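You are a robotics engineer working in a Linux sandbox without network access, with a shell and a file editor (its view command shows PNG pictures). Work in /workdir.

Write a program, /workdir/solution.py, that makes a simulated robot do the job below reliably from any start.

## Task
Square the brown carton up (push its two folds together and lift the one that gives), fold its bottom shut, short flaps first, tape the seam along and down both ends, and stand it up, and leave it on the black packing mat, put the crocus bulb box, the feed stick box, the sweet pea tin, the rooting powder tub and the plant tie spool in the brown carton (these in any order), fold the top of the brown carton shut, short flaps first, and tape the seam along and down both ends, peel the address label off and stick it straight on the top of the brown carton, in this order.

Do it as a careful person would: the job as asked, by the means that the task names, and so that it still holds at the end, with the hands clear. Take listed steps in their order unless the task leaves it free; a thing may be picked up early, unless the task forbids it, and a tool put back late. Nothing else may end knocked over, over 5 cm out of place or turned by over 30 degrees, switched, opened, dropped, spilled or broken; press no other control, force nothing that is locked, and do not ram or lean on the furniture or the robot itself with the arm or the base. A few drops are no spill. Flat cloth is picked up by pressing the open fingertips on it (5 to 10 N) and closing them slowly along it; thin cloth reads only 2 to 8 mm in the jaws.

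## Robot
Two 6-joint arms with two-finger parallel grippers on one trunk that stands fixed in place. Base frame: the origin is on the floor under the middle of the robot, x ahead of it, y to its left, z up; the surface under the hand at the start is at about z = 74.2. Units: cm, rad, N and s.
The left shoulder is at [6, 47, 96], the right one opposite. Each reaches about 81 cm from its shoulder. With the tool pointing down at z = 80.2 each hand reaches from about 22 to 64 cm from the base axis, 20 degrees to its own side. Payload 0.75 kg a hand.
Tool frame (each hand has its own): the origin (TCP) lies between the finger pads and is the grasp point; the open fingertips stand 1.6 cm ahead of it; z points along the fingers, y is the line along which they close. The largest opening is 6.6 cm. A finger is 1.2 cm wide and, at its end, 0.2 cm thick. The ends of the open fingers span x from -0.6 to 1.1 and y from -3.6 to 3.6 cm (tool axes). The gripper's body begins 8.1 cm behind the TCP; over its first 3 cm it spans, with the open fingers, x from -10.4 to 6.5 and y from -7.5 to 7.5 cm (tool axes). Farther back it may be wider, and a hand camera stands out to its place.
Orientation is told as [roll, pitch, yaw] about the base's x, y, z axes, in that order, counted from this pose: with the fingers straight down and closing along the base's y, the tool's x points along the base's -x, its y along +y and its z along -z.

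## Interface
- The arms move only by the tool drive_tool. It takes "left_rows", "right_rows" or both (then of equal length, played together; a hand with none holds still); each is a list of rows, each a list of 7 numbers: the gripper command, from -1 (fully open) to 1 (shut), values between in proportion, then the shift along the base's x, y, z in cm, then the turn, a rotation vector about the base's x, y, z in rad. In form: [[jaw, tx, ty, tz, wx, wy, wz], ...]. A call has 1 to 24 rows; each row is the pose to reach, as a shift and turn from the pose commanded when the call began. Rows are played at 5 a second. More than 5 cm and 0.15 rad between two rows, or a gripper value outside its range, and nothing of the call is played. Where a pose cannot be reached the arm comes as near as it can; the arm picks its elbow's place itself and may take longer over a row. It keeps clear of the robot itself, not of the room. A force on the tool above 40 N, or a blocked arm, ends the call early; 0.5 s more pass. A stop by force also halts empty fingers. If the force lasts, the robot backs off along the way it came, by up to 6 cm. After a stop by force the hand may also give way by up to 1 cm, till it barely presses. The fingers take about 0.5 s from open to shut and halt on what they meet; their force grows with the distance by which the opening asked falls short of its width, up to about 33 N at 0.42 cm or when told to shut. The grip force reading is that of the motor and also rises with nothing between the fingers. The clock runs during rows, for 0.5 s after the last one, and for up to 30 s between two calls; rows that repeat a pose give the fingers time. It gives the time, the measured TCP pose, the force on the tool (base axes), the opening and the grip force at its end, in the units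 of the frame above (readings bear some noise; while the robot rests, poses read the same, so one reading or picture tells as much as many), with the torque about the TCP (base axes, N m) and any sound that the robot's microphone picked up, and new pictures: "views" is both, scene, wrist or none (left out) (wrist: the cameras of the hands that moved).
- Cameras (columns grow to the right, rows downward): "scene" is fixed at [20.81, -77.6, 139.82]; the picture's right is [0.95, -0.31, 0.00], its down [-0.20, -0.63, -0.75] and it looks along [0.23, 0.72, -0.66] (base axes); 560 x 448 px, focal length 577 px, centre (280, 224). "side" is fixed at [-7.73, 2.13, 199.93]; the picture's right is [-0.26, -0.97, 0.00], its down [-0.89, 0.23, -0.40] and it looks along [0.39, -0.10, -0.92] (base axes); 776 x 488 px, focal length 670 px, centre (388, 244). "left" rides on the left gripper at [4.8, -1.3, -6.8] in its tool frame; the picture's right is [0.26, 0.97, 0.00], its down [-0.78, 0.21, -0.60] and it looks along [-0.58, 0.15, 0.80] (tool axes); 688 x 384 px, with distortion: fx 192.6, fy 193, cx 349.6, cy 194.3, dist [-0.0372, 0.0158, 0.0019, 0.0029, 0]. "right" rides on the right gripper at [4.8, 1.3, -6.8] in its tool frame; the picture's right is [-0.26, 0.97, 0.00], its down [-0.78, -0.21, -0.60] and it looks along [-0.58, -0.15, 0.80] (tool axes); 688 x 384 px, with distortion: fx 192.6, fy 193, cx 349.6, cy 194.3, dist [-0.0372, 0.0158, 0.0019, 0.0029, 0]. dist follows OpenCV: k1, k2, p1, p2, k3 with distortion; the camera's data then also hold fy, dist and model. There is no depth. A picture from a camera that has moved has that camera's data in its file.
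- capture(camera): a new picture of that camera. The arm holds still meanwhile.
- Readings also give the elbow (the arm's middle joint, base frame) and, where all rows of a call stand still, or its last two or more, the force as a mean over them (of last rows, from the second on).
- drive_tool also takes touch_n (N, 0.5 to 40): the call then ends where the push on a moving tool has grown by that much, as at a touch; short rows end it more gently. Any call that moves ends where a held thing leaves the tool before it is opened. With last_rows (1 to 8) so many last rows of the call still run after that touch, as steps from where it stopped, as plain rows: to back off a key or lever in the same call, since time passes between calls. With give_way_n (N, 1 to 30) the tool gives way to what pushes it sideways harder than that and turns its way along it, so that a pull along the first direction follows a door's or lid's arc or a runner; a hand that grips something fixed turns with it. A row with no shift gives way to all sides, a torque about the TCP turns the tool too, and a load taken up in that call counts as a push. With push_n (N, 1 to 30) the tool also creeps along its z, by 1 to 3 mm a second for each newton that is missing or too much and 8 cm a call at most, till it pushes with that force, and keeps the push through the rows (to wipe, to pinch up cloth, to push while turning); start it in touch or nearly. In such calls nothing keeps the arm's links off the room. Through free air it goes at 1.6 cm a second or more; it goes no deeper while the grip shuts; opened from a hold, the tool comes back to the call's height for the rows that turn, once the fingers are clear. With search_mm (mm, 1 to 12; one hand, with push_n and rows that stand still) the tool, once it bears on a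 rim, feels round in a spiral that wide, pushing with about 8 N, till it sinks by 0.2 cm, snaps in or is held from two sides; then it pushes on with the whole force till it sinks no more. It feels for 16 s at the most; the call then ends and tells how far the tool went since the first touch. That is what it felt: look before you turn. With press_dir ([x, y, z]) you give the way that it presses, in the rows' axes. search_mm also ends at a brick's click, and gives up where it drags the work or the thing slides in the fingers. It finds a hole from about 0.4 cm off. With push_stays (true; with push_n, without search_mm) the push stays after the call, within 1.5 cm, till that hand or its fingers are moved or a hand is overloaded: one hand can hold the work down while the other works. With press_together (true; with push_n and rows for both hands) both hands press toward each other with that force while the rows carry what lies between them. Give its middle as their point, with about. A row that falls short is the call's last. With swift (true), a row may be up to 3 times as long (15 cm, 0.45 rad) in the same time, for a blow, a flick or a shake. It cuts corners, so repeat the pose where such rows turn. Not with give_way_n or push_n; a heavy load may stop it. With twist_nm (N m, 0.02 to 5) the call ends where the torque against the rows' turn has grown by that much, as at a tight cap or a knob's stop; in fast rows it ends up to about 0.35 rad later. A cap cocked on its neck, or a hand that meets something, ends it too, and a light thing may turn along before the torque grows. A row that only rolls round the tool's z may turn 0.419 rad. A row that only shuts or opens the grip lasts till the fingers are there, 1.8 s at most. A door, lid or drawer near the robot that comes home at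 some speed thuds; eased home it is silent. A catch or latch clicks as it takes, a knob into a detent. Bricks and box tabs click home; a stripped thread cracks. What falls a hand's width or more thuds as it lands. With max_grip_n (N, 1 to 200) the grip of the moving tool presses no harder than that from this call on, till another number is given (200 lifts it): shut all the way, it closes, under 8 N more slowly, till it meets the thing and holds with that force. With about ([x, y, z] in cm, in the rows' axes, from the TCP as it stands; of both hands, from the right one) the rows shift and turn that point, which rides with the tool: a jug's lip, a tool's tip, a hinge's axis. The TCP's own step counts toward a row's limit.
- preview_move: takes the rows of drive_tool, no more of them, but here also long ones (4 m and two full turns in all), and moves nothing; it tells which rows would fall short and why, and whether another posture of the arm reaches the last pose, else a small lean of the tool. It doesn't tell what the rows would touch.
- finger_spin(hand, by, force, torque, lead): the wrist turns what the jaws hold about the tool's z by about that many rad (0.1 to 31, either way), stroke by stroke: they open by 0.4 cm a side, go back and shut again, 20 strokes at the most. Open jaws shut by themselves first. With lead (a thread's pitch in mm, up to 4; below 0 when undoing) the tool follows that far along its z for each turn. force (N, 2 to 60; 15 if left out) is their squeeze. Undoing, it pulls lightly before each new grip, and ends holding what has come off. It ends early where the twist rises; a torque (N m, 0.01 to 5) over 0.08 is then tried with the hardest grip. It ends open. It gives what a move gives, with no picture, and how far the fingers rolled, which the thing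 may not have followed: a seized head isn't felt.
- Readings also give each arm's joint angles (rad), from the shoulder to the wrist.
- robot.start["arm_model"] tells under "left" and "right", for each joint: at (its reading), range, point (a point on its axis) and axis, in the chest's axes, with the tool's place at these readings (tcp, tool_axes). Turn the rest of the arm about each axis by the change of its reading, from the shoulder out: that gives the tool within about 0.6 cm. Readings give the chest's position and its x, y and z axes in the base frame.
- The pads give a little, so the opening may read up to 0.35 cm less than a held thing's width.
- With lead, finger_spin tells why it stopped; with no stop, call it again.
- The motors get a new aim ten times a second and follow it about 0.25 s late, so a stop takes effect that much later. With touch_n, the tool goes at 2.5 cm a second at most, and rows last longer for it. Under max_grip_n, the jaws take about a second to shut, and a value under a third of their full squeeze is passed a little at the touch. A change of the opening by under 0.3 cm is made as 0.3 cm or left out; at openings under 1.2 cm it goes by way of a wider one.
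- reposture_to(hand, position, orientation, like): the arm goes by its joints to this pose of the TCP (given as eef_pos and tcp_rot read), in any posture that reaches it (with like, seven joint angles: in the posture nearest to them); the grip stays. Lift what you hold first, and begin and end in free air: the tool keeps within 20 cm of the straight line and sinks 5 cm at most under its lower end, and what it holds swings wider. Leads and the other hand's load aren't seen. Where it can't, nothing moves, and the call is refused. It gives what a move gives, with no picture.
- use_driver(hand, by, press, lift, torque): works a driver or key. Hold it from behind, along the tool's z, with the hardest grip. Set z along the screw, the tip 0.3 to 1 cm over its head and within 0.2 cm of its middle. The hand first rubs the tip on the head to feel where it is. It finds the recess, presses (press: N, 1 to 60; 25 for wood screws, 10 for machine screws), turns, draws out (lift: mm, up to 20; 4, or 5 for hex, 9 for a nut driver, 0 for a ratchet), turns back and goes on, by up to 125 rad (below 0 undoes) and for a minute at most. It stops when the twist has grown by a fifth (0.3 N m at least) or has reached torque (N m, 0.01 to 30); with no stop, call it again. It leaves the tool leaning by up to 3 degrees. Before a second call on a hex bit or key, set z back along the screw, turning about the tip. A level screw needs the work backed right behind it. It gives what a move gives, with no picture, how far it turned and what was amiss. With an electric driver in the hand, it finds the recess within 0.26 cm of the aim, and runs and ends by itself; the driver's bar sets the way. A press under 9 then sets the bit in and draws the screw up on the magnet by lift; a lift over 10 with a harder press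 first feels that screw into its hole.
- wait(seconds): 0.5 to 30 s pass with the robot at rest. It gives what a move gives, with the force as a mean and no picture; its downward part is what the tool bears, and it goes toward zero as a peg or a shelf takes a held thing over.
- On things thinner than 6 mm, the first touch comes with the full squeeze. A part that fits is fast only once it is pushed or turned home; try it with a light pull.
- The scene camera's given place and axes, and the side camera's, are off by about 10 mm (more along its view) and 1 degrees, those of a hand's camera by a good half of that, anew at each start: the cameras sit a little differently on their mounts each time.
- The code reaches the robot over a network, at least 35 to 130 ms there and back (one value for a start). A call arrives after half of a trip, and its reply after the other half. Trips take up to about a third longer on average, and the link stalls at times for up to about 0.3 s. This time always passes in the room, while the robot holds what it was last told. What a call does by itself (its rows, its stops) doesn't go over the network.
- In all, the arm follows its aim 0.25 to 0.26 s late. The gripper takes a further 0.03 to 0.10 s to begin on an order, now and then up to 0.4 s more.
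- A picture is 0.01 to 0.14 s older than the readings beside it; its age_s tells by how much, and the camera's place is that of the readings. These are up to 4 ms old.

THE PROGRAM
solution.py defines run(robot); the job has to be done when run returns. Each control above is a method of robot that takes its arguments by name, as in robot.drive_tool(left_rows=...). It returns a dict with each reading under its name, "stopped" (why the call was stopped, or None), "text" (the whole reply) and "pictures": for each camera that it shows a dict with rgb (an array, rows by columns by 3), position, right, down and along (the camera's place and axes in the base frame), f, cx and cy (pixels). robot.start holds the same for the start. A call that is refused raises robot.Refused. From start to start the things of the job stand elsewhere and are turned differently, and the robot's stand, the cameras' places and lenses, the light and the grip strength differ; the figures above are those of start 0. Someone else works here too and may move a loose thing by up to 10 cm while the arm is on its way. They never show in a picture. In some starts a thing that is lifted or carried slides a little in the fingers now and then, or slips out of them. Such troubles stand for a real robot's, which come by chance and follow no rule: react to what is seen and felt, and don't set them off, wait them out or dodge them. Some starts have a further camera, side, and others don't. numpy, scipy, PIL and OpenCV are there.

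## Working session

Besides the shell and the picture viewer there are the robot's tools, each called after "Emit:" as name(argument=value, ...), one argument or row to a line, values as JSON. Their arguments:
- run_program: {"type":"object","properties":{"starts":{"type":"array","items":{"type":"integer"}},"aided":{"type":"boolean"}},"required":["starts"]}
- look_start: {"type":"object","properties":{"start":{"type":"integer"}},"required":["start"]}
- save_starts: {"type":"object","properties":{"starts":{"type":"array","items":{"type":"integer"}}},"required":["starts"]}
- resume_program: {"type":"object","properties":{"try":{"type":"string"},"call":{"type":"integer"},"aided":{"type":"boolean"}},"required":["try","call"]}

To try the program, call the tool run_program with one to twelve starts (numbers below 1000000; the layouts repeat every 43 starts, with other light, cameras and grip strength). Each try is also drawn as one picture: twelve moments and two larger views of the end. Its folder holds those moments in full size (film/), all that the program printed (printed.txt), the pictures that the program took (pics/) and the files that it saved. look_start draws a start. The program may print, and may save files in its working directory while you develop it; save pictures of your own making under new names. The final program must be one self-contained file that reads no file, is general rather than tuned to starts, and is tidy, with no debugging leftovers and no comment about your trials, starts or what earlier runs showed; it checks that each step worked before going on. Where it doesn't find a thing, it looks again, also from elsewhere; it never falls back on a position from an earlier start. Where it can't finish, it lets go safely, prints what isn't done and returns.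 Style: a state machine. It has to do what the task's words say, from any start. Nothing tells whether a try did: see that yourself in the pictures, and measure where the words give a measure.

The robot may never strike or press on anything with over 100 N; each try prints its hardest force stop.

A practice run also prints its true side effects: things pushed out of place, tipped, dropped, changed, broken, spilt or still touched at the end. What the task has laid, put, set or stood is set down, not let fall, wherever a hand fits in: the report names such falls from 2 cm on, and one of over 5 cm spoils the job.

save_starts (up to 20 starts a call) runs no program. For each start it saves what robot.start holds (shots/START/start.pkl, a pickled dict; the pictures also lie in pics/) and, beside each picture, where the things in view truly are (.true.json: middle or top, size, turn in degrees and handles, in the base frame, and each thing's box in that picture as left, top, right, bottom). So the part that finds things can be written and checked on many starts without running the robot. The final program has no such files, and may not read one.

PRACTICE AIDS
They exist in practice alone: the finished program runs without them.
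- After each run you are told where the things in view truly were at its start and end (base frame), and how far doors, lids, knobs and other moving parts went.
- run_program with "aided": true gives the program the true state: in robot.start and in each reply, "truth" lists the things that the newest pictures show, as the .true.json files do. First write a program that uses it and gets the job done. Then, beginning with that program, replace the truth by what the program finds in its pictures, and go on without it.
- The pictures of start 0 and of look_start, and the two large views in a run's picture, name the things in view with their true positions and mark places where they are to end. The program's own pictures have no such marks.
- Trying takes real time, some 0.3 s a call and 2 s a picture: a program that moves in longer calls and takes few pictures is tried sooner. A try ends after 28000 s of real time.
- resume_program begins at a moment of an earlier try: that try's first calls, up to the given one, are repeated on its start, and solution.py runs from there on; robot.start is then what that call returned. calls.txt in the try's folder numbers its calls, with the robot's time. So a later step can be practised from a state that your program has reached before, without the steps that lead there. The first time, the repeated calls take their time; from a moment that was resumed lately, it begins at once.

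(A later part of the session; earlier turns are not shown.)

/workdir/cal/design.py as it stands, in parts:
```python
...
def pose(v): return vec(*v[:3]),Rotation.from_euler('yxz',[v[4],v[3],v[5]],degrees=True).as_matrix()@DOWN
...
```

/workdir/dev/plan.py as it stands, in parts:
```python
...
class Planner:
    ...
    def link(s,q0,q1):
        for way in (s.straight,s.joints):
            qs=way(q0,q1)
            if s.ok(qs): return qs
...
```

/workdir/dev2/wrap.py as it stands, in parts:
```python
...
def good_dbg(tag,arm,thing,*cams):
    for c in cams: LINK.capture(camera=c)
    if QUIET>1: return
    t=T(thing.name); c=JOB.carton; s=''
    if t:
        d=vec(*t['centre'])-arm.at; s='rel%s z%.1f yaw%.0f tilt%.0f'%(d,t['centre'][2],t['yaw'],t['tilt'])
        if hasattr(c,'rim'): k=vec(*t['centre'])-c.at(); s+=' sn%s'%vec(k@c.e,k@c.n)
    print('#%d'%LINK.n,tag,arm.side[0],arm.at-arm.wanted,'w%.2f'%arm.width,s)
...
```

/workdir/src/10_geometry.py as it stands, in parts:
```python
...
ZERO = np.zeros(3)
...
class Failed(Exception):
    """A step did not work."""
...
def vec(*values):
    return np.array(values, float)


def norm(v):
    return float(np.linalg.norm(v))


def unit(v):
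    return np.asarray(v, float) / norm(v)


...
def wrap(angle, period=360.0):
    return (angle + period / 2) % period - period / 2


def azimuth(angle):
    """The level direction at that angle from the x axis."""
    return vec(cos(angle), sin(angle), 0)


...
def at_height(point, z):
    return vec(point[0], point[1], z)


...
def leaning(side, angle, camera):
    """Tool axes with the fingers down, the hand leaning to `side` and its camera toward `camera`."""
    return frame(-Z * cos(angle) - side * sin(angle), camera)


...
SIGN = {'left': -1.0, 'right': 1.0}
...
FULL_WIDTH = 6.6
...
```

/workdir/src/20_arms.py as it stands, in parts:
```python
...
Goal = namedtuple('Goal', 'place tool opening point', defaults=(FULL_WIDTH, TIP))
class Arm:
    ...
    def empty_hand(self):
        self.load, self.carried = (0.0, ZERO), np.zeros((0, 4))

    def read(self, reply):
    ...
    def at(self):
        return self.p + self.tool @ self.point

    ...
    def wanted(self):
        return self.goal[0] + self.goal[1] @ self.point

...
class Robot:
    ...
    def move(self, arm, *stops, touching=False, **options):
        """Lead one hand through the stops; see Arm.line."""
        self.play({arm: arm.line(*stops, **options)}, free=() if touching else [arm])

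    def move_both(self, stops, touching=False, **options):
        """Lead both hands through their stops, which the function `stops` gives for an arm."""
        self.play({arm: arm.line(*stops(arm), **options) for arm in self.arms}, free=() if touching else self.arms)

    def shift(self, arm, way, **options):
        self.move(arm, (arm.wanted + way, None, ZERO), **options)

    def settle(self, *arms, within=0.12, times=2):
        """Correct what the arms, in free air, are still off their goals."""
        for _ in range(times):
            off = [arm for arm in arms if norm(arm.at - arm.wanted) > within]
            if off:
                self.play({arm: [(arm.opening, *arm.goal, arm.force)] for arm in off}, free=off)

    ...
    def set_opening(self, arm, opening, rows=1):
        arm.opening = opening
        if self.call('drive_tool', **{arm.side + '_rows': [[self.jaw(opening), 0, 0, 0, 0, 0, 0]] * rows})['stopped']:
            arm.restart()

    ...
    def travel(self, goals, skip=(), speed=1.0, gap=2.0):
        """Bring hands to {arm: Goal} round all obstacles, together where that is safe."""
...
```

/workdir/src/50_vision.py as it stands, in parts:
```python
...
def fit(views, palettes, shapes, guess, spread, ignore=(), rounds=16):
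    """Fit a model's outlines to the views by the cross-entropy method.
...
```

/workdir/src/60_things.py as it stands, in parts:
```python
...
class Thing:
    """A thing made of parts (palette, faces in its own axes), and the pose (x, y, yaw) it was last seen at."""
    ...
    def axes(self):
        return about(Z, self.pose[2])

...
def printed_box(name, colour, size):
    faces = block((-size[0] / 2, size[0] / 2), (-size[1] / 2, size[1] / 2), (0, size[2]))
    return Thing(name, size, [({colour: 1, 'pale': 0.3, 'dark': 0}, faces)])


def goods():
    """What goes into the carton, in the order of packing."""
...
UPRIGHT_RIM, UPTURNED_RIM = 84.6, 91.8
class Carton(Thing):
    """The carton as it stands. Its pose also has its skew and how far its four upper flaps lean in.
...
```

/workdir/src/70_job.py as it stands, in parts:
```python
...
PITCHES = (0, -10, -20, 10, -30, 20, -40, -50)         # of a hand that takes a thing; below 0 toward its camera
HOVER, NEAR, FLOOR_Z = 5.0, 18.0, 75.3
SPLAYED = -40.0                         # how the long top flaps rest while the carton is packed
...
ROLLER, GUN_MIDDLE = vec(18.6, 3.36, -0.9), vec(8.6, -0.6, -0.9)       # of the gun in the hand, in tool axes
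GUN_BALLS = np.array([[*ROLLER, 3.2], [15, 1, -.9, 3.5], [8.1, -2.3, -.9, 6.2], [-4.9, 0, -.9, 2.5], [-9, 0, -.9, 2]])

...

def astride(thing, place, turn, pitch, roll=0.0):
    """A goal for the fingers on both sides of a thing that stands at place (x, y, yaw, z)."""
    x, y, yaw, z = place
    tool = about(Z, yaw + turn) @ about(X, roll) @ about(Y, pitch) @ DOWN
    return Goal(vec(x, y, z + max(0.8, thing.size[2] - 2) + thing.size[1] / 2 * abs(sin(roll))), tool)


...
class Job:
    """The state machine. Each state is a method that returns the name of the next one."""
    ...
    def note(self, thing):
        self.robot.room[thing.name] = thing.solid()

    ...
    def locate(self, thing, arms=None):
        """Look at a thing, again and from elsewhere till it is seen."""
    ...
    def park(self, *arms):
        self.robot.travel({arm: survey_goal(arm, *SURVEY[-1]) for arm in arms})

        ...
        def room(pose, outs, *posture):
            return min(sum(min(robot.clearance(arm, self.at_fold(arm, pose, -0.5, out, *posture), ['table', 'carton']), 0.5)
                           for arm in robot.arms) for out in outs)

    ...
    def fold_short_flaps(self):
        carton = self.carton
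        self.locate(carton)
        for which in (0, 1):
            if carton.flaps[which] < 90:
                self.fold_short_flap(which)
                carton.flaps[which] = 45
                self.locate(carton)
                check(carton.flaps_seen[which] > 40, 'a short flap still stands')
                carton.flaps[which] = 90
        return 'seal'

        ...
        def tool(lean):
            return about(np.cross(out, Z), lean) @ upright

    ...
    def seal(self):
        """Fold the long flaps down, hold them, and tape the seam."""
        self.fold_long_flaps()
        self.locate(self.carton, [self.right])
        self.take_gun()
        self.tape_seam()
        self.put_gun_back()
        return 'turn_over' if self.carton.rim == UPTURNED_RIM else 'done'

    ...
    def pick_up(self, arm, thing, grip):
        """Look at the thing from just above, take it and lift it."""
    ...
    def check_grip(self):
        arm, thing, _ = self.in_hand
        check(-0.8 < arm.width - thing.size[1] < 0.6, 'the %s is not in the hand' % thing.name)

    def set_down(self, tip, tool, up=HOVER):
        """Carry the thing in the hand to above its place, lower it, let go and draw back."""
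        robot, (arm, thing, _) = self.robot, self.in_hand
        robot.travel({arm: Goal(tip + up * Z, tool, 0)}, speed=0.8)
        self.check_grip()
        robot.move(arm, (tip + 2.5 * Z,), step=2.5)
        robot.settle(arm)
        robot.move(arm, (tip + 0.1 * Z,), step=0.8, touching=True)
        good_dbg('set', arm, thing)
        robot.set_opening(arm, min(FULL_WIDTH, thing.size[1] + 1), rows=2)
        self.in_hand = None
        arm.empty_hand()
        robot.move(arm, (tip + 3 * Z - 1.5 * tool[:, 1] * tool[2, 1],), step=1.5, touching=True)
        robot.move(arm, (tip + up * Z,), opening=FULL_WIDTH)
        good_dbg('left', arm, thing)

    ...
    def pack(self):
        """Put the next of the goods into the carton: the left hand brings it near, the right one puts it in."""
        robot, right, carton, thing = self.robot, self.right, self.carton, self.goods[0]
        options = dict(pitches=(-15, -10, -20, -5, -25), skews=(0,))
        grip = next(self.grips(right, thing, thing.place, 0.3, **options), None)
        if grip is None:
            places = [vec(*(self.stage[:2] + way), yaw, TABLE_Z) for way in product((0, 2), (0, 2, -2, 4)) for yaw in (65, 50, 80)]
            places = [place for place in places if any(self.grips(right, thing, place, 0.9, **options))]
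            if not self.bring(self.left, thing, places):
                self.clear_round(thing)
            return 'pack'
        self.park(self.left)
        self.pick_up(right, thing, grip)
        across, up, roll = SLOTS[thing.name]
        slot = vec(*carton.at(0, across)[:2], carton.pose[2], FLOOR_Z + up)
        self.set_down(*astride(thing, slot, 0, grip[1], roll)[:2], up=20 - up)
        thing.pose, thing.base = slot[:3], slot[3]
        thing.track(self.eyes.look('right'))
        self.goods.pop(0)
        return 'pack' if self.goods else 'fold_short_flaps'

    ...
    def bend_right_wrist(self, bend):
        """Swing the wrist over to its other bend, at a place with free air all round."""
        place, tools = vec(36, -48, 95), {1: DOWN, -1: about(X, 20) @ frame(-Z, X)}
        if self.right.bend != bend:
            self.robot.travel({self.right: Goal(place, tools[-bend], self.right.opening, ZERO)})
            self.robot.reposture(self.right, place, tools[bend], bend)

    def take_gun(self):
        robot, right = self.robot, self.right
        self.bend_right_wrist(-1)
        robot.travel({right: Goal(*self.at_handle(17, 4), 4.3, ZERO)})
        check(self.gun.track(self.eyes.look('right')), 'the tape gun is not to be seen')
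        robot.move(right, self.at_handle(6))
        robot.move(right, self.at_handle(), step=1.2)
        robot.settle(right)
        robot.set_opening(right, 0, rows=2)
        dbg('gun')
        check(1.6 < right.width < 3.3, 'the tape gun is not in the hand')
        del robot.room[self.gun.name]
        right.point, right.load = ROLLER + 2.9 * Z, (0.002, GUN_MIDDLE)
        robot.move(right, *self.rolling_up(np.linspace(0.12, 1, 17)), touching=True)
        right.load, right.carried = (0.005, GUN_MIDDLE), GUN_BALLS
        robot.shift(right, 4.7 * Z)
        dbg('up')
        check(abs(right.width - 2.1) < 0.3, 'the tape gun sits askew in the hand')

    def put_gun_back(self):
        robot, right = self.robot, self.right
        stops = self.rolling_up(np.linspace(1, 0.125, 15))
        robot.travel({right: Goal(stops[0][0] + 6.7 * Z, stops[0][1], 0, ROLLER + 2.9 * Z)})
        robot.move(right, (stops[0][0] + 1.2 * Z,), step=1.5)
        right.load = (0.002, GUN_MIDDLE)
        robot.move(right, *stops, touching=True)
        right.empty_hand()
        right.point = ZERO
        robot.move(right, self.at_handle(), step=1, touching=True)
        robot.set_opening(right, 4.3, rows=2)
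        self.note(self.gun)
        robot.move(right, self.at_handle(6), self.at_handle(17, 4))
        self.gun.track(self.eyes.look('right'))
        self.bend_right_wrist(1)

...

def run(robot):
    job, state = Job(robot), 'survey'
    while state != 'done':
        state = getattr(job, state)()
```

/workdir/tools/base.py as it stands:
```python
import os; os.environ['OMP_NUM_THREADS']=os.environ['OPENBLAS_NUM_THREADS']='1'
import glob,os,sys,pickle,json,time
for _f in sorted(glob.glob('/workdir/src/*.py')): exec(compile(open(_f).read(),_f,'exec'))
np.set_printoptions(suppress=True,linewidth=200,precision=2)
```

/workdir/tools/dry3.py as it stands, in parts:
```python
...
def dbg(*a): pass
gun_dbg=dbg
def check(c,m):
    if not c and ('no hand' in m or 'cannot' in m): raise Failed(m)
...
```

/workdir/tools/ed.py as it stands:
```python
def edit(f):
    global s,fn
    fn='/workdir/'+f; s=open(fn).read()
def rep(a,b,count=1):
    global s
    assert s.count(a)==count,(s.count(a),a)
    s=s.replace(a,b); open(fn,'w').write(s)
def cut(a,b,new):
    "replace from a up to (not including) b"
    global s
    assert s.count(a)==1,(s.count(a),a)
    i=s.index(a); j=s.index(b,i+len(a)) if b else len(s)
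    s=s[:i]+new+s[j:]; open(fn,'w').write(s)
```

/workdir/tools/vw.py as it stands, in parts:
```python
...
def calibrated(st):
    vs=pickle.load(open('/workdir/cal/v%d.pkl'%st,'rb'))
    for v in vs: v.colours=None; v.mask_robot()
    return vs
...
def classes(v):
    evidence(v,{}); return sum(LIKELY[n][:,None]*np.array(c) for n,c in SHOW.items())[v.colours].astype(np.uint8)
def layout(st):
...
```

Emit:
resume_program(
  try="098_start9",
  call=190,
  aided=true,
)

```text
start 9: the program ran to its end; ended at 418 s after 28 calls; force stops 0; side effects: none; picture: runs/099_start9/film.png
truly, at the start (base frame, cm): brown carton middle [43.5, 0.5, 74.4], turned -90.0 degrees; black packing mat top [43.5, -7.0, 74.2], turned 90.0 degrees; crocus bulb box middle [34.0, 24.7, 76.0], turned 116.0 degrees; brown carton inside top [39.0, 0.5, 82.0], turned -90.0 degrees; feed stick box middle [46.3, 31.3, 75.2], turned -90.0 degrees; sweet pea tin middle [55.9, 26.1, 75.1], turned -70.0 degrees; rooting powder tub middle [63.9, 21.2, 76.0], turned -90.0 degrees; plant tie spool middle [64.1, 12.9, 76.0], turned -165.0 degrees; address label middle [66.5, -17.0, 81.5], turned -90.0 degrees; brown carton back bottom flap middle [34.6, -14.5, 75.3], turned to 0.0 degrees (shut 90.0, open 0.0); brown carton back wall middle [43.5, -14.5, 75.3], turned to 178.0 degrees (shut 90.0, open 0.0); brown carton front bottom flap middle [34.6, 0.5, 74.4], turned to 0.0 degrees (shut 90.0, open 0.0); brown carton left bottom flap middle [35.0, 4.0, 75.0], turned to 0.0 degrees (shut 90.0, open 0.0); brown carton left wall middle [43.5, 4.0, 75.0], turned to 2.0 degrees (shut 90.0, open 0.0); brown carton back top flap middle [52.4, -14.5, 75.3], turned to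 0.0 degrees (shut 90.0, open 0.0); brown carton front top flap middle [52.4, 0.5, 74.4], turned to 0.0 degrees (shut 90.0, open 0.0)
truly, at the end (base frame, cm): brown carton middle [34.1, -15.8, 79.4], turned 137.0 degrees; black packing mat top [43.5, -7.0, 74.2], turned 90.0 degrees; crocus bulb box middle [34.0, 24.7, 76.0], turned 116.0 degrees; brown carton inside top [39.3, -10.2, 75.0], turned 137.0 degrees; feed stick box middle [31.8, 13.4, 75.4], turned -115.0 degrees; sweet pea tin middle [55.9, 26.1, 75.1], turned -70.0 degrees; rooting powder tub middle [63.9, 21.2, 76.0], turned -90.0 degrees; plant tie spool middle [64.1, 12.9, 76.0], turned -165.0 degrees; address label middle [66.5, -17.0, 81.5], turned -90.0 degrees; brown carton front top flap middle [32.5, -17.5, 87.5], turned to -37.6 degrees (shut 90.0, open 0.0); brown carton left top flap middle [47.8, -18.0, 87.9], turned to -0.5 degrees (shut 90.0, open 0.0); brown carton right top flap middle [31.4, -2.8, 87.9], turned to -0.0 degrees (shut 90.0, open 0.0); brown carton left wall middle [47.8, -18.0, 79.4], turned to 92.3 degrees (shut 90.0, open 0.0); brown carton back top flap middle [46.7, -3.2, 87.5], turned to -39.1 degrees (shut 90.0, open 0.0); brown carton front bottom flap middle [36.7, -13.0, 74.4], turned to 90.4 degrees (shut 90.0, open 0.0); brown carton left bottom flap middle [45.1, -15.3, 74.8], turned to 91.1 degrees (shut 90.0, open 0.0)
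truly, parts that move: brown carton back bottom flap turns from 90 (shut) to 0 (open) degrees: 0 at the start, -2.9 to 90.6 on the way, 90 at the end; brown carton back wall turns from 90 (shut) to 0 (open) degrees: 178 at the start, 45.5 to 178 on the way, 87.7 at the end; brown carton front bottom flap turns from 90 (shut) to 0 (open) degrees: 0 at the start, 0 to 90.5 on the way, 90.4 at the end; brown carton left bottom flap turns from 90 (shut) to 0 (open) degrees: 0 at the start, 0 to 158.9 on the way, 91.1 at the end; brown carton left wall turns from 90 (shut) to 0 (open) degrees: 2 at the start, 2 to 134.5 on the way, 92.3 at the end; brown carton back top flap turns from 90 (shut) to 0 (open) degrees: 0 at the start, -73.5 to 5.2 on the way, -39.1 at the end; brown carton front top flap turns from 90 (shut) to 0 (open) degrees: 0 at the start, -71 to 3.3 on the way, -37.6 at the end; brown carton left top flap turns from 90 (shut) to 0 (open) degrees: 0 at the start, -0.5 to 0 on the way, -0.5 at the end
== #190 t374 pack
#193 see feed stick box [46.2 31.  89.2] q1.6 moved 0.1 ([46.3, 31.3, 75.2], -90.0, 0)
#196 astride (180, 0) l [-0.2 -0.1 -0. ] w6.59 rel[0.2 0.4 0.4] z75.2 yaw-90 tilt0 sn[-23.7  35.1]
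#198 lifted l [-0.1 -0.1 -0.3] w4.32 rel[0.  0.4 0.5] z80.0 yaw-91 tilt0 sn[-23.7  35. ]
#202 set l [-0.   0.1  0.1] w4.32 rel[0.3 0.3 0.4] z75.4 yaw-115 tilt0 sn[-22.   12.1]
#205 left l [ 0.1 -0.  -0.1] w6.60 rel[ 0.1  0.4 -4.3] z75.4 yaw-115 tilt0 sn[-22.   12.1]
== #205 t396 pack
#208 see feed stick box [31.6 13.6 64.5] q0.9 moved 0.6 ([31.8, 13.4, 75.4], -115.0, 0)
#218 see feed stick box [31.6 13.3 64.8] q1.1 moved 0.0 ([31.8, 13.4, 75.4], -115.0, 0)
Traceback Failed the feed stick box is not where it was [('pack', 1692), ('pick_up', 1572)]
end #218 t418 real 36
```

```bash
cd /workdir; ls runs/099_start9 runs/099_start9/pics | head -40; python3 - <<'E'
import cv2,numpy as np,glob
r='runs/099_start9/'
a=[cv2.imread(f) for f in sorted(glob.glob(r+'fit*'))]
print([x.shape for x in a])
cv2.imwrite('tmp/v.png',np.hstack([a[0],a[1],a[2][:,:380*2]]))
E
```

```text
runs/099_start9:
calls.txt
film
film.png
fit193_feed.png
fit208_feed.png
fit218_feed.png
pics
printed.txt
solution.py
states.pkl

runs/099_start9/pics:
225_left.json
225_left.png
229_left.json
229_left.png
245_right.json
245_right.png
247_scene.json
247_scene.png
248_right.json
248_right.png
249_left.json
249_left.png
251_left.json
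251_left.png
252_right.json
252_right.png
254_left.json
254_left.png
255_right.json
255_right.png
[(340, 380, 3), (340, 380, 3), (340, 2660, 3)]
```

View /workdir/tmp/v.png

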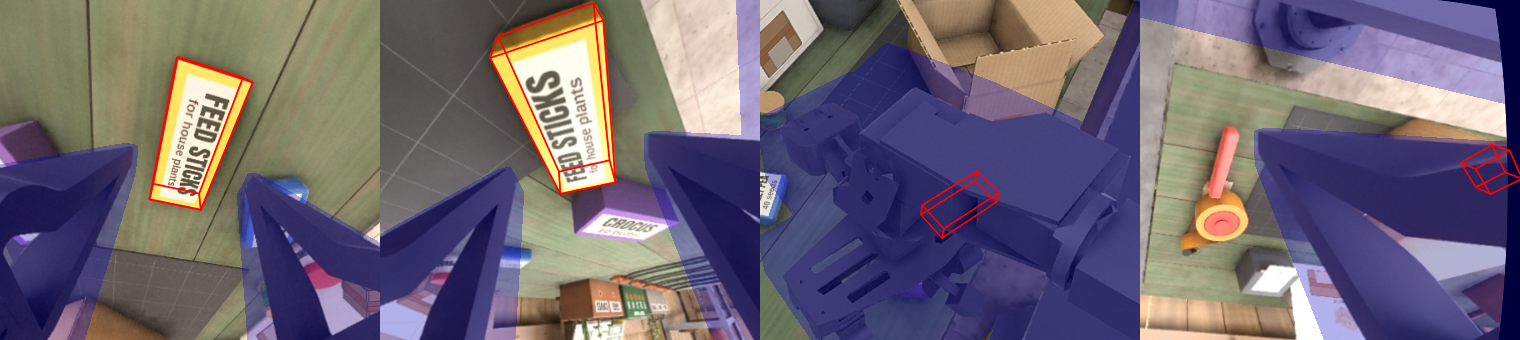

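```bash
cd /workdir; python3 - <<'E'
import cv2,numpy as np
exec(open('/workdir/tools/vw.py').read())
im=cv2.imread('runs/099_start9/pics/245_right.png')[:,:,::-1]
for v,u in ((25,330),(45,300),(100,305),(150,330),(60,390),(30,360),(120,395)): print(im[v,u],end=' ')
class V: pass
v=V(); v.rgb=np.ascontiguousarray(im); v.colours=None; v.gains=np.ones(3)
cv2.imwrite('tmp/v.png',np.hstack([im[:,:,::-1],classes(v)]))
E
```

```text
[130  99  38] [139 103  30] [249 229 136] [255 255 246] [78 73 67] [255 229  95] [102  99  75] 
```

View /workdir/tmp/v.png

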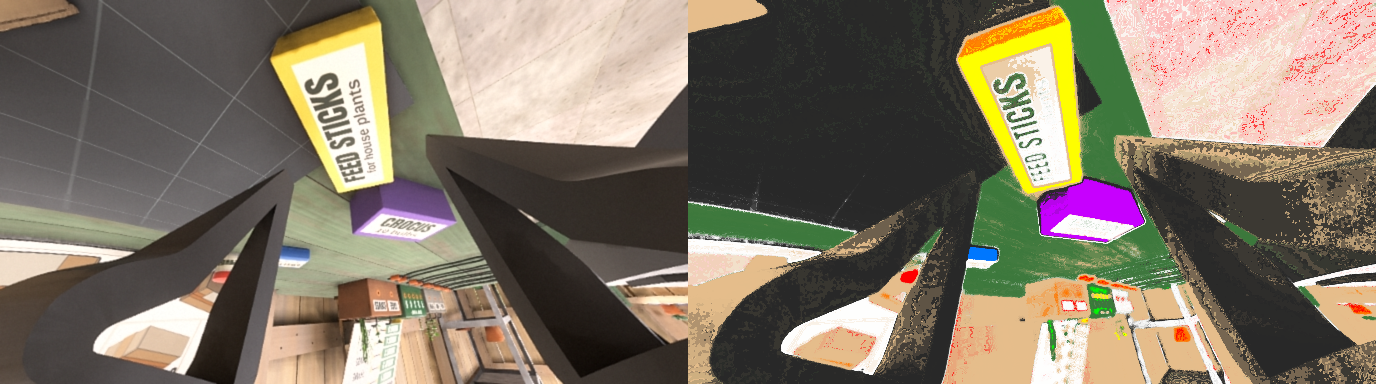

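```bash
cd /workdir; ls cal | tr '\n' ' ' | cut -c1-600; ls tools; cat tools/base.py; cat > tmp/e.py <<'E'
exec(open('/workdir/tools/ed.py').read())
edit('src/60_things.py')
rep("""    return Thing(name, size, [({colour: 1, 'pale': 0.3, 'dark': 0}, faces)])""",
"""    return Thing(name, size, [({colour: 1, 'pale': 1, 'dark': 0}, faces), ({colour: 1}, faces)], least=0.18)""")
E
python3 tmp/e.py; cat > tmp/q.py <<'E'
exec(open('/workdir/tools/vw.py').read())
import sys
for f in sorted(glob.glob('cal/v*.pkl'))[int(sys.argv[1])::2]:
    st=int(f[5:-4]); L=layout(st); vs=calibrated(st); vs=[v for v in vs if v.name!='side']; vs=vs[:4]+vs[8:10]+vs[12:14]+vs[16:]; o=[]
    for g in goods()[:3]:
        if g.name not in L: continue
        p,c,a=fit(vs,g.palettes,g.shapes,L[g.name]+[0.5,-0.5,4],vec(1,1,8)); d=p-L[g.name]
        o.append('%s %s'%(np.round(d,1),np.round(c,2)))
    print(st,*o,sep=' | ')
E
export OMP_NUM_THREADS=1; (python3 tmp/q.py 0 > tmp/a.txt & python3 tmp/q.py 1 > tmp/b.txt; wait; cat tmp/a.txt tmp/b.txt)
```

```text
a1.pkl a1.py a2.py b1.py b2.py c1.py c2.py c3.py c4.py cols.pkl d1.py d2.py design.py f1.py g1.py guns.pkl guns.py h1.py sfm.py t21.pkl t22.pkl t3.pkl t31.pkl t37.pkl t39.pkl v21.pkl v22.pkl v3.pkl v31.pkl v37.pkl v39.pkl 
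base.py
common.py
dq.py
dry.py
dry2.py
dry3.py
drystub.py
ed.py
fitb.py
fitc.py
fric.py
fric2.py
fric3.py
last.sh
ld.py
m.py
mont.py
plot.py
rect.py
st.py
stiff.py
summ.py
summ2.py
vw.py
import os; os.environ['OMP_NUM_THREADS']=os.environ['OPENBLAS_NUM_THREADS']='1'
import glob,os,sys,pickle,json,time
for _f in sorted(glob.glob('/workdir/src/*.py')): exec(compile(open(_f).read(),_f,'exec'))
np.set_printoptions(suppress=True,linewidth=200,precision=2)
21 | [-0.5  0.1 -0.5] [0.71 0.38] | [-0.5  0.1  0.6] [0.81 0.43] | [-0.6  0.2  1.3] [0.8  0.41]
3 | [ 0.3 -0.2 -0.5] [0.64 0.4 ] | [ 0.2 -0.4  0.1] [0.69 0.46] | [ 0.4 -0.3  1.1] [0.77 0.34]
37 | [ 0.3  0.  -0.5] [0.66 0.39] | [ 0.6  0.2 -0.9] [0.76 0.45] | [0.4 0.  2.5] [0.75 0.33]
22 | [0.3 0.2 0.4] [0.71 0.42] | [0.4 0.1 0.1] [0.69 0.4 ] | [0.2 0.1 0.1] [0.84 0.35]
31 | [-0.2  0.4  1.5] [0.53 0.52] | [-0.3  0.4 -1.3] [0.72 0.43] | [-0.2  0.4  0.2] [0.75 0.36]
39 | [0.5 0.3 0.4] [0.74 0.43] | [0.5 0.2 1.5] [0.64 0.44] | [ 0.6  0.4 -1.4] [0.79 0.45]
```

```bash
cd /workdir; cat > tmp/fix.py <<'E'
def x_fix(job):
    new={g.name:g for g in goods()}
    for g in job.goods:
        n=new[g.name]; g.palettes,g.faces,g.least=n.palettes,n.faces,n.least
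    return 'pack'
E
./mk -r 099 pack:1 STOP=fold_short_flaps FLAPS=zz FIRST=x_fix tmp/fix.py
```

```text
099_start9 205; 
```

Emit:
resume_program(
  try="099_start9",
  call=205,
  aided=true,
)

```text
start 9: the program ran to its end; ended at 638 s after 148 calls; force stops 0; side effects: none; picture: runs/100_start9/film.png
truly, at the start (base frame, cm): brown carton middle [43.5, 0.5, 74.4], turned -90.0 degrees; black packing mat top [43.5, -7.0, 74.2], turned 90.0 degrees; crocus bulb box middle [34.0, 24.7, 76.0], turned 116.0 degrees; brown carton inside top [39.0, 0.5, 82.0], turned -90.0 degrees; feed stick box middle [46.3, 31.3, 75.2], turned -90.0 degrees; sweet pea tin middle [55.9, 26.1, 75.1], turned -70.0 degrees; rooting powder tub middle [63.9, 21.2, 76.0], turned -90.0 degrees; plant tie spool middle [64.1, 12.9, 76.0], turned -165.0 degrees; address label middle [66.5, -17.0, 81.5], turned -90.0 degrees; brown carton back bottom flap middle [34.6, -14.5, 75.3], turned to 0.0 degrees (shut 90.0, open 0.0); brown carton back wall middle [43.5, -14.5, 75.3], turned to 178.0 degrees (shut 90.0, open 0.0); brown carton front bottom flap middle [34.6, 0.5, 74.4], turned to 0.0 degrees (shut 90.0, open 0.0); brown carton left bottom flap middle [35.0, 4.0, 75.0], turned to 0.0 degrees (shut 90.0, open 0.0); brown carton left wall middle [43.5, 4.0, 75.0], turned to 2.0 degrees (shut 90.0, open 0.0); brown carton back top flap middle [52.4, -14.5, 75.3], turned to 0.0 degrees (shut 90.0, open 0.0); brown carton front top flap middle [52.4, 0.5, 74.4], turned to 0.0 degrees (shut 90.0, open 0.0)
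truly, at the end (base frame, cm): brown carton middle [34.1, -14.8, 79.4], turned 136.0 degrees; black packing mat top [43.5, -7.0, 74.2], turned 90.0 degrees; crocus bulb box middle [37.3, -12.4, 76.9], turned -43.0 degrees; brown carton inside top [39.4, -9.3, 75.0], turned 136.0 degrees; feed stick box middle [42.5, -7.1, 76.1], turned 136.0 degrees; sweet pea tin middle [41.8, -7.5, 78.4], turned 138.0 degrees; rooting powder tub middle [37.5, -12.7, 80.9], turned 137.0 degrees; plant tie spool middle [39.2, 9.1, 76.2], turned -162.0 degrees; address label middle [66.5, -17.0, 81.5], turned -90.0 degrees; brown carton front top flap middle [32.5, -16.5, 87.5], turned to -37.2 degrees (shut 90.0, open 0.0); brown carton left top flap middle [47.7, -17.3, 87.9], turned to -0.5 degrees (shut 90.0, open 0.0); brown carton right top flap middle [31.6, -1.8, 87.9], turned to -0.0 degrees (shut 90.0, open 0.0); brown carton left wall middle [47.7, -17.3, 79.4], turned to 92.3 degrees (shut 90.0, open 0.0); brown carton back top flap middle [46.9, -2.5, 87.5], turned to -38.7 degrees (shut 90.0, open 0.0); brown carton front bottom flap middle [36.8, -12.1, 74.4], turned to 90.3 degrees (shut 90.0, open 0.0); brown carton right wall middle [31.6, -1.7, 79.4], turned to 92.3 degrees (shut 90.0, open 0.0)
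truly, parts that move: brown carton back bottom flap turns from 90 (shut) to 0 (open) degrees: 0 at the start, 0 to 90 on the way, 90 at the end; brown carton back wall turns from 90 (shut) to 0 (open) degrees: 178 at the start, 87.7 to 178 on the way, 87.7 at the end; brown carton front bottom flap turns from 90 (shut) to 0 (open) degrees: 0 at the start, 0 to 90.4 on the way, 90.3 at the end; brown carton left bottom flap turns from 90 (shut) to 0 (open) degrees: 0 at the start, 0 to 91.1 on the way, 90 at the end; brown carton left wall turns from 90 (shut) to 0 (open) degrees: 2 at the start, 2 to 92.3 on the way, 92.3 at the end; brown carton back top flap turns from 90 (shut) to 0 (open) degrees: 0 at the start, -39.1 to 0 on the way, -38.7 at the end; brown carton front top flap turns from 90 (shut) to 0 (open) degrees: 0 at the start, -37.6 to 0 on the way, -37.2 at the end; brown carton right top flap turns from 90 (shut) to 0 (open) degrees: -0 at the start, -0 to -0 on the way, -0 at the end

#271 left l [0.2 0.1 0.2] w6.59 rel[ 0.2  0.3 -4.7] z75.3 yaw-114 tilt0 sn[-21.8  12.2]
== #271 t504 pack
#274 see sweet pea tin [31.9 13.7 65.9] q1.9 moved 0.8 ([32.0, 13.4, 75.3], -114.0, 0)
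#277 astride (0, -20) r [-0.1  0.  -0.1] w6.52 rel[ 0.3 -0.4  0.6] z75.3 yaw-114 tilt0 sn[-21.8  12.2]
#279 lifted r [-0.4 -0.2 -1.5] w4.90 rel[ 0.1 -0.4  0.6] z78.9 yaw-114 tilt1 sn[-22.   11.8]
#285 set r [0.  0.  0.3] w4.90 rel[-0.   0.3  0.5] z79.8 yaw136 tilt10 sn[-0.2  4. ]
#288 left r [ 0.2 -0.  -0.4] w6.59 rel[ -0.2   0.5 -17.7] z78.4 yaw137 tilt0 sn[-0.3  4. ]
#289 see sweet pea tin [ 41.5  -7.2 -44.2] q1.3 moved 0.8 ([42.1, -7.3, 78.4], 137.0, 0)
== #289 t537 pack
#292 see rooting powder tub [63.7 20.8  0. ] q1.7 moved 0.1 ([63.9, 21.2, 76.0], -90.0, 0)
#296 astride (330, -20) l [0.1 0.3 0.2] w6.59 rel[ 0.1  0.2 -0.2] z76.0 yaw-90 tilt0 sn[-3.9 39.7]
#298 lifted l [-0.1  0.3 -0.6] w4.19 rel[ 0.2  0.4 -0.1] z80.3 yaw-90 tilt1 sn[-4.2 39.9]
#303 set l [-0.1 -0.   0.2] w4.19 rel[ 0.3  0.1 -0.1] z76.2 yaw-115 tilt0 sn[-21.8  11.9]
#306 left l [-0.  -0.1  0.1] w6.59 rel[ 0.3  0.2 -4.9] z76.2 yaw-115 tilt0 sn[-21.8  11.9]
== #306 t562 pack
#309 see rooting powder tub [31.6 13.2 65. ] q1.7 moved 0.2 ([31.8, 13.1, 76.2], -115.0, 0)
#313 astride (0, -20) r [-0.1  0.3  0.9] w6.59 rel[ 0.3 -0.3 -0.7] z76.2 yaw-115 tilt0 sn[-21.8  11.9]
#315 lifted r [-0.1  0.1 -0.3] w4.21 rel[ 0.1 -0.3 -0.8] z79.9 yaw-116 tilt1 sn[-21.9  11.7]
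#321 set r [ 0.1 -0.2  0.2] w4.21 rel[ 0.1  0.3 -0.7] z81.1 yaw136 tilt6 sn[ 0.  -2.6]
#324 left r [ 0.1  0.1 -0.6] w6.60 rel[ -0.2  -0.3 -16. ] z80.9 yaw137 tilt0 sn[ 0. -3.]
#325 see rooting powder tub [ 37.1 -12.7 -43.2] q1.9 moved 0.6 ([37.5, -12.7, 80.9], 137.0, 0)
== #325 t593 pack
#328 see plant tie spool [63.8 12.5  0. ] q1.9 moved 0.1 ([64.1, 12.9, 76.0], -165.0, 0)
#331 astride (330, -30) l [-0.  -0.   0.1] w6.59 rel[ 0.3  0.4 -0.1] z76.0 yaw-165 tilt0 sn[ 1.9 33.8]
#333 lifted l [-0.1  0.1 -0.8] w4.31 rel[ 0.4  0.3 -0. ] z80.2 yaw-165 tilt1 sn[ 1.8 33.8]
#337 set l [ 0.1 -0.   0.2] w4.31 rel[ 0.3  0.1 -0.1] z76.2 yaw-160 tilt0 sn[-21.6  12. ]
#340 left l [0.1 0.1 0. ] w6.60 rel[ 0.3  0.  -4.8] z76.2 yaw-161 tilt0 sn[-21.6  12. ]
== #340 t618 pack
#343 see plant tie spool [32.4 13.7 65. ] q0.0 moved 1.1 ([39.2, 9.1, 76.2], -162.0, 0)
#353 see plant tie spool [39.   8.9  0. ] q1.2 moved 0.0 ([39.2, 9.1, 76.2], -162.0, 0)
Traceback Failed the plant tie spool is not where it was [('pack', 1692), ('pick_up', 1572)]
end #353 t638 real 198
```

```bash
cd /workdir; head -22 runs/100_start9/printed.txt | cut -c1-150
```

```text
== #205 t396 x_fix
== #205 t396 pack
#208 see feed stick box [31.6 13.6 64.5] q1.9 moved 0.6 ([31.8, 13.4, 75.4], -115.0, 0)
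#212 astride (0, -20) r [-0.2 -0.3 -0.2] w6.56 rel[0.3 0.  0.8] z75.4 yaw-115 tilt0 sn[-22.   12.1]
#214 lifted r [-0.1 -0.2 -1.3] w4.33 rel[0.3 0.  0.8] z79.3 yaw-115 tilt0 sn[-22.1  12.2]
#219 set r [0.2 0.2 0.6] w4.33 rel[ 0.2 -0.   0.7] z78.1 yaw137 tilt17 sn[0.2 3.8]
#222 left r [-0.3  0.3 -0.2] w6.60 rel[  0.9   0.  -20.3] z76.2 yaw137 tilt0 sn[0.3 4. ]
#223 see feed stick box [ 42.2  -7.9 -43.1] q1.8 moved 0.3 ([42.5, -7.7, 76.2], 137.0, 0)
== #223 t427 pack
#226 see crocus bulb box [ 33.9  24.5 -64.8] q2.1 moved 0.1 ([34.0, 24.7, 76.0], 116.0, 0)
#228 astride (0, 0) l [-0.1  0.1 -0. ] w6.60 rel[0.2 0.2 0. ] z76.0 yaw116 tilt0 sn[-28.1  21.8]
#230 lifted l [-0.2 -0.1 -0.1] w5.30 rel[0.1 0.2 0.1] z81.0 yaw116 tilt0 sn[-28.2  21.6]
#235 set l [0.1 0.1 0.3] w5.30 rel[0.2 0.1 0. ] z76.4 yaw66 tilt0 sn[-21.8  12. ]
#238 left l [0.1 0.1 0.2] w6.50 rel[ 0.2  0.1 -5. ] z76.2 yaw66 tilt0 sn[-21.8  12. ]
== #238 t449 pack
#241 see crocus bulb box [31.8 13.5 65.4] q2.2 moved 0.5 ([31.9, 13.2, 76.2], 66.0, 0)
#243 astride (0, -20) r [ 0.1 -0.2  0. ] w6.60 rel[ 0.  -0.1  0.2] z76.2 yaw66 tilt0 sn[-21.8  12. ]
#245 lifted r [ 0.  -0.5 -1.4] w5.32 rel[ 0.2 -0.1  0.3] z79.9 yaw66 tilt1 sn[-21.5  11.9]
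#250 set r [-0.1 -0.1 -0.1] w5.32 rel[0.4 0.3 0.3] z78.2 yaw-42 tilt12 sn[ 0.  -2.6]
#253 left r [-0.   0.2 -0.6] w6.52 rel[  0.   -0.3 -20.3] z76.9 yaw-41 tilt0 sn[ 0.1 -3.1]
#254 see crocus bulb box [ 37.  -12.8 -42.2] q1.7 moved 0.5 ([37.5, -12.8, 76.9], -41.0, 0)
== #254 t479 pack
```

View /workdir/runs/100_start9/film.png

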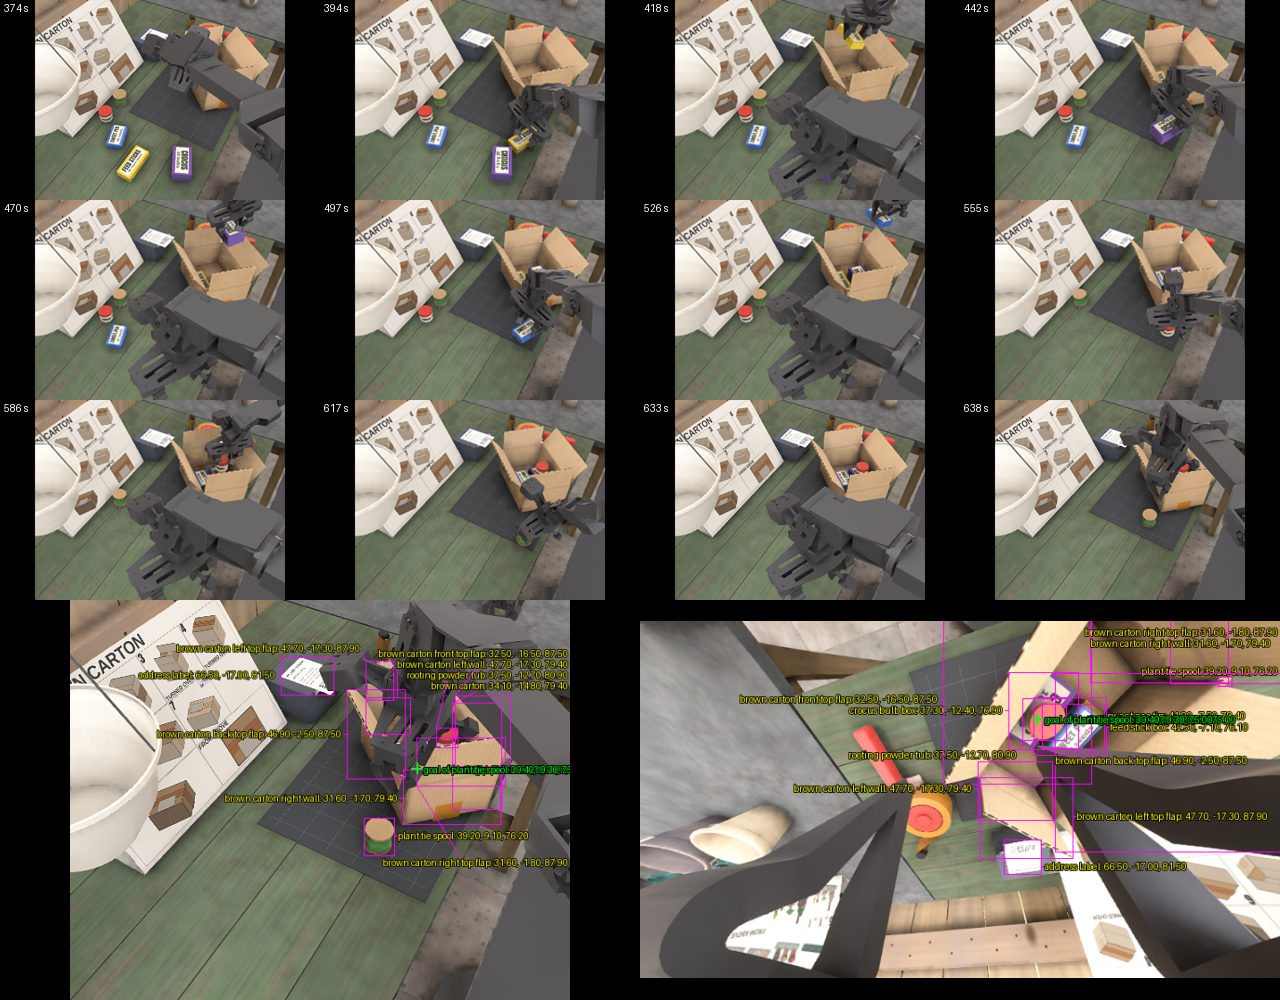

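```bash
cd /workdir; cat > tmp/e.py <<'E'
exec(open('/workdir/tools/ed.py').read())
edit('src/70_job.py')
rep("FLOOR_Z = 5.0, 18.0, 75.3","FLOOR_Z = 5.0, 18.0, 75.0")
rep("if self.carton.rim == UPTURNED_RIM else 'done'","if self.carton.rim == UPTURNED_RIM else 'slide_over'")
rep('''def astride(''','''def label_tool(yaw):
    """Tool axes with the fingers one above the other, pointing along that yaw and a little down."""
    return leaning(-azimuth(yaw), 68, azimuth(yaw + 90))


def astride(''')
rep('''GUN_BALLS = ''','''LABEL_BALLS = np.array([[0, -1, 5, 4], [0, -3, 8, 4]])
GUN_BALLS = ''')
cut("\n\ndef run(robot):",None,'''
    # ------------------------------------------------------------------------ the label

    def slide_over(self):
        """Take the carton between both hands and slide it to the left of the mat, out of the way to the label."""
        robot, carton = self.robot, self.carton
        self.locate(carton)
        start, end = carton.pose[:3], vec(*self.mat.pose[:2], 0) + vec(-1, 11, 15)

        def on_wall(arm, share, force=0.0, out=0.0, up=0.0):
            x, y, yaw = start + (end - start) * share
            along, side = azimuth(yaw), azimuth(yaw - 90 * SIGN[arm.side])
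            return (vec(x, y, carton.rim - 2.5 + up) + (8.4 + out) * side - 4 * along,
                    leaning(unit(side - along), 34, side) if arm is self.left else leaning(side, 26, side), -force * side)

        robot.travel({arm: Goal(*on_wall(arm, 0, 0, 3, 4)[:2], 0 if arm is self.left else FULL_WIDTH) for arm in robot.arms})
        steps = ([(0, 0, 2.5, 1), (0, 0, 0.7), (0, 2)] + [(share, 8) for share in np.linspace(0, 1, 12)]
                 + [(1, 2), (1, 0, 1), (1, 0, 3, 1), (1, 0, 5, 6)])
        robot.move_both(lambda arm: [on_wall(arm, *step) for step in steps], touching=True, step=9)
        carton.pose[:3] = end
        self.note(carton)
        self.locate(carton)
        check(norm((carton.pose[:3] - end) * [1, 1, 0.2]) < 3.5, 'the carton did not slide along')
        return 'put_label_on'

    def put_label_on(self):
        """Peel the label off by its free end, lay it along the seam, pin it with the left hand and let go."""
        robot, left, right, carton, label = self.robot, self.left, self.right, self.carton, self.label
        self.locate(label, [right])
        self.bend_right_wrist(-1)
        ahead = label.axes[:, 0]
        pinch = at_height(label.centre - 3.6 * ahead, label.base + label.size[2] - 0.15)
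        robot.travel({right: Goal(pinch - 5 * ahead + Z, label_tool(label.pose[2]), 3), left: self.on_label(3, 8, 8, 0)})
        robot.move(right, (pinch - 2.5 * ahead,), step=1.5)
        robot.settle(right)
        robot.move(right, (pinch,), step=0.7, touching=True)
        robot.set_opening(right, 0, rows=2)
        good_dbg('pinched', right, label, 'right')
        robot.move(right, *[(pinch - back * ahead + up * Z,) for back, up in ((6, 6), (10, 9), (10, 14))], step=0.8)
        good_dbg('peeled', right, label, 'right', 'scene')
        right.carried = LABEL_BALLS
        robot.travel({right: Goal(carton.at(-1.5, 0, 12), label_tool(carton.pose[2]), 0)}, speed=0.5)
        robot.move(right, (carton.at(-1.5, 0, 8.4),), step=1.5)
        robot.settle(right)
        good_dbg('over', right, label, 'right', 'left')
        robot.move(right, *[(carton.at(s, 0, up),) for s, up in ((-1.5, 5.4), (-2.6, 3.4), (-3.4, 1.6))], step=0.7)
        good_dbg('laid', right, label, 'left')
        robot.move(left, self.on_label(3, 0, 2.5)[:2])
        robot.move(left, (carton.at(3, 0, 0.5),), (None, None, -8 * Z), step=1, touching=True)
        robot.set_opening(right, 1.3, rows=2)
        right.empty_hand()
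        robot.move(right, (carton.at(-8.4, 0, 1.6),), step=0.6, touching=True)
        robot.move(right, (carton.at(-12, 0, 8),))
        good_dbg('out', right, label, 'left')
        robot.move(left, (None, None, ZERO), (carton.at(3, 0, 3),))
        self.bend_right_wrist(1)
        label.pose, label.base = carton.pose[:3].copy(), carton.rim + 0.4 - label.size[2]
        return 'press_label'

    def on_label(self, s, n, up, opening=3.2):
        carton = self.carton
        return Goal(carton.at(s, n, up), leaning(carton.n, 33, -carton.n), opening)

    def press_label(self):
        """Dab the label down all over with the left fingertips."""
        robot, left, carton, label = self.robot, self.left, self.carton, self.label
        self.locate(label)
        robot.travel({left: self.on_label(3, 0, 4)})
        for along, across in product((3.2, -3.2), (0, 2.7, -2.7)):
            place = at_height(label.centre, carton.rim + 0.5) + label.axes @ vec(along, across, 0)
            robot.move(left, (place + 2 * Z,), (place,), (None, None, -8 * Z), (None, None, ZERO), (place + 2.5 * Z,), step=1.5)
            good_dbg('dab', left, label)
        self.locate(label)
        check(abs(wrap(label.pose[2] - carton.pose[2], 180)) < 8, 'the label is not straight')
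        self.park(*robot.arms)
        return 'done'

    # ------------------------------------------------------------------------ troubles

    def draw_back(self, arm):
        """Bring a hand out of touch, the way it came and up."""
        if not self.in_hand or self.in_hand[0] is not arm:
            self.robot.set_opening(arm, max(arm.width, 4))
        for way in (2 * Z - arm.tool[:, 2], Z, -arm.tool[:, 2]):
            try:
                return self.robot.shift(arm, unit(way) * np.clip(97 - arm.wanted[2], 0.1, 12), step=1.5)
            except Failed:
                continue

    def free_hands(self):
        """Draw the hands back, and put what one of them holds back where it was."""
        for arm in self.robot.arms:
            self.draw_back(arm)
        if self.in_hand:
            arm, thing, taken = self.in_hand
            if thing is self.gun and arm.width > 1:
                self.put_gun_back()
            elif arm.width > 1:
                self.set_down(*taken, width=arm.width)
            self.in_hand = None
            arm.empty_hand()
            self.note(thing)
        self.bend_right_wrist(1)

    def step(self, state):
        """Run a state and give the next one. After a trouble, free the hands and try again."""
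        for self.attempt in range(TRIES):
            try:
                return getattr(self, state)()
            except (Failed, self.robot.link.Refused) as trouble:
                print('%s: %s' % (state, trouble))
                self.free_hands()
        raise Failed('it did not work in %d tries' % TRIES)


def run(robot):
    job, state = Job(robot), 'survey'
    try:
        while state != 'done':
            state = job.step(state)
    except (Failed, robot.Refused) as trouble:
        print('Not done: %s and all after it (%s).' % (state.replace('_', ' '), trouble))
''')
rep("HOVER, NEAR, FLOOR_Z =","TRIES = 4\nHOVER, NEAR, FLOOR_Z =")
rep("def set_down(self, tip, tool, up=HOVER):","def set_down(self, tip, tool, up=HOVER, width=None):")
rep("""        robot.travel({arm: Goal(tip + up * Z, tool, 0)}, speed=0.8)
        self.check_grip()
""","""        robot.travel({arm: Goal(tip + up * Z, tool, 0)}, speed=0.8)
        if width is None:
            self.check_grip()
""")
rep("min(FULL_WIDTH, thing.size[1] + 1), rows=2)","min(FULL_WIDTH, arm.width + 1.2), rows=2)")
rep("""        dbg('gun')
""","""        dbg('gun')
        self.in_hand = right, self.gun, None
""")
rep("""        robot.set_opening(right, 4.3, rows=2)
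        self.note(self.gun)""","""        robot.set_opening(right, 4.3, rows=2)
        self.in_hand = None
        self.note(self.gun)""")
rep("""        self.park(self.left)
        self.pick_up(right, thing, grip)""","""        self.locate(carton)
        self.park(self.left)
        self.pick_up(right, thing, grip)""")
E
python3 tmp/e.py; sed -i 's/^gun_dbg=dbg/gun_dbg=good_dbg=dbg/' tools/dry3.py; cat > tmp/x.py <<'E'
def x_a(job):
    job.carton=Carton(UPRIGHT_RIM,(*job.spot[:2],-45,0,90,90,90,90)); job.note(job.carton); job.park(job.left,job.right)
    for g in job.goods: del job.robot.room[g.name]
    return 'slide_over'
E
./dry x=tmp/x.py first=x_a gap=0.5
```

```text
0 FAIL put_label_on the right arm cannot reach [ 59. -52. 101.] [680, 84, 72]
1 FAIL put_label_on the right arm cannot reach [ 64. -42. 101.] [680, 84, 72]
2 FAIL put_label_on the right arm cannot reach [ 66. -49. 101.] [680, 84, 72]
3 FAIL put_label_on the right arm cannot reach [ 64. -39. 101.] [680, 84, 72]
4 put_label_on[r:feeder -1.8, arms -0.9, r:label -1.6] press_label[l:label -0.1]
5 put_label_on[r:feeder -1.8, arms -0.9, r:label -1.6] press_label[l:label -0.1]
6 FAIL put_label_on the right arm cannot reach [ 59. -52. 101.] [680, 84, 72]
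7 FAIL put_label_on the right arm cannot reach [ 64. -48. 101.] [680, 84, 72]
8 FAIL put_label_on the right arm cannot reach [ 64. -37. 101.] [680, 84, 72]
9 FAIL put_label_on the right arm cannot reach [ 64. -37. 101.] [680, 84, 72]
10 put_label_on[r:feeder -1.8, arms -0.9, r:label -1.6] press_label[l:label -0.1]
11 FAIL put_label_on the right arm cannot reach [ 62. -41. 101.] [680, 84, 72]
12 FAIL put_label_on the right arm cannot reach [ 61. -47. 101.] [680, 84, 72]
13 slide_over[l:jump 0.0, l:wrist 0.3] FAIL put_label_on the right arm cannot reach [ 68. -36. 101.] [680, 84, 72]
14 FAIL put_label_on the right arm cannot reach [ 64. -47. 101.] [680, 84, 72]
15 FAIL put_label_on the right arm cannot reach [ 63. -43. 101.] [680, 84, 72]
16 FAIL put_label_on the right arm cannot reach [ 62. -39. 101.] [680, 84, 72]
17 FAIL put_label_on the right arm cannot reach [ 64. -52. 101.] [680, 84, 72]
18 FAIL put_label_on the right arm cannot reach [ 68. -51. 101.] [680, 84, 72]
19 FAIL put_label_on the right arm cannot reach [ 59. -52. 101.] [680, 84, 72]
20 FAIL put_label_on the right arm cannot reach [ 65. -47. 101.] [680, 84, 72]
21 put_label_on[r:feeder -1.8, arms -0.9, r:label -1.6] press_label[l:label -0.1]
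22 FAIL put_label_on the right arm cannot reach [ 66. -52. 101.] [680, 84, 72]
23 FAIL put_label_on the right arm cannot reach [ 63. -44. 101.] [680, 84, 72]
24 put_label_on[r:feeder -1.8, arms -0.9, r:label -1.6] press_label[l:label -0.1]
26 put_label_on[r:feeder -1.8, arms -0.9, r:label -1.6] press_label[l:label -0.1]
27 FAIL put_label_on the right arm cannot reach [ 63. -48. 101.] [680, 84, 72]
28 FAIL put_label_on the right arm cannot reach [ 64. -47. 101.] [680, 84, 72]
29 put_label_on[r:feeder -1.8, arms -0.9, r:label -1.6] press_label[l:label -0.1]
30 FAIL put_label_on the right arm cannot reach [ 67. -42. 101.] [680, 84, 72]
31 FAIL put_label_on the right arm cannot reach [ 64. -37. 101.] [680, 84, 72]
32 FAIL put_label_on the right arm cannot reach [ 64. -42. 101.] [680, 84, 72]
33 put_label_on[r:feeder -1.8, arms -0.9, r:label -1.6] press_label[l:label -0.1]
34 put_label_on[r:feeder -1.8, arms -0.9, r:label -1.6] press_label[l:label -0.1]
35 FAIL put_label_on the right arm cannot reach [ 59. -47. 101.] [680, 84, 72]
36 FAIL put_label_on the right arm cannot reach [ 63. -44. 101.] [680, 84, 72]
37 put_label_on[r:feeder -1.8, arms -0.9, r:label -1.6] press_label[l:label -0.1]
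38 put_label_on[r:feeder -1.8, arms -0.9, r:label -1.6] press_label[l:label -0.1]
39 put_label_on[r:feeder -1.8, arms -0.9, r:label -1.6] press_label[l:label -0.1]
```

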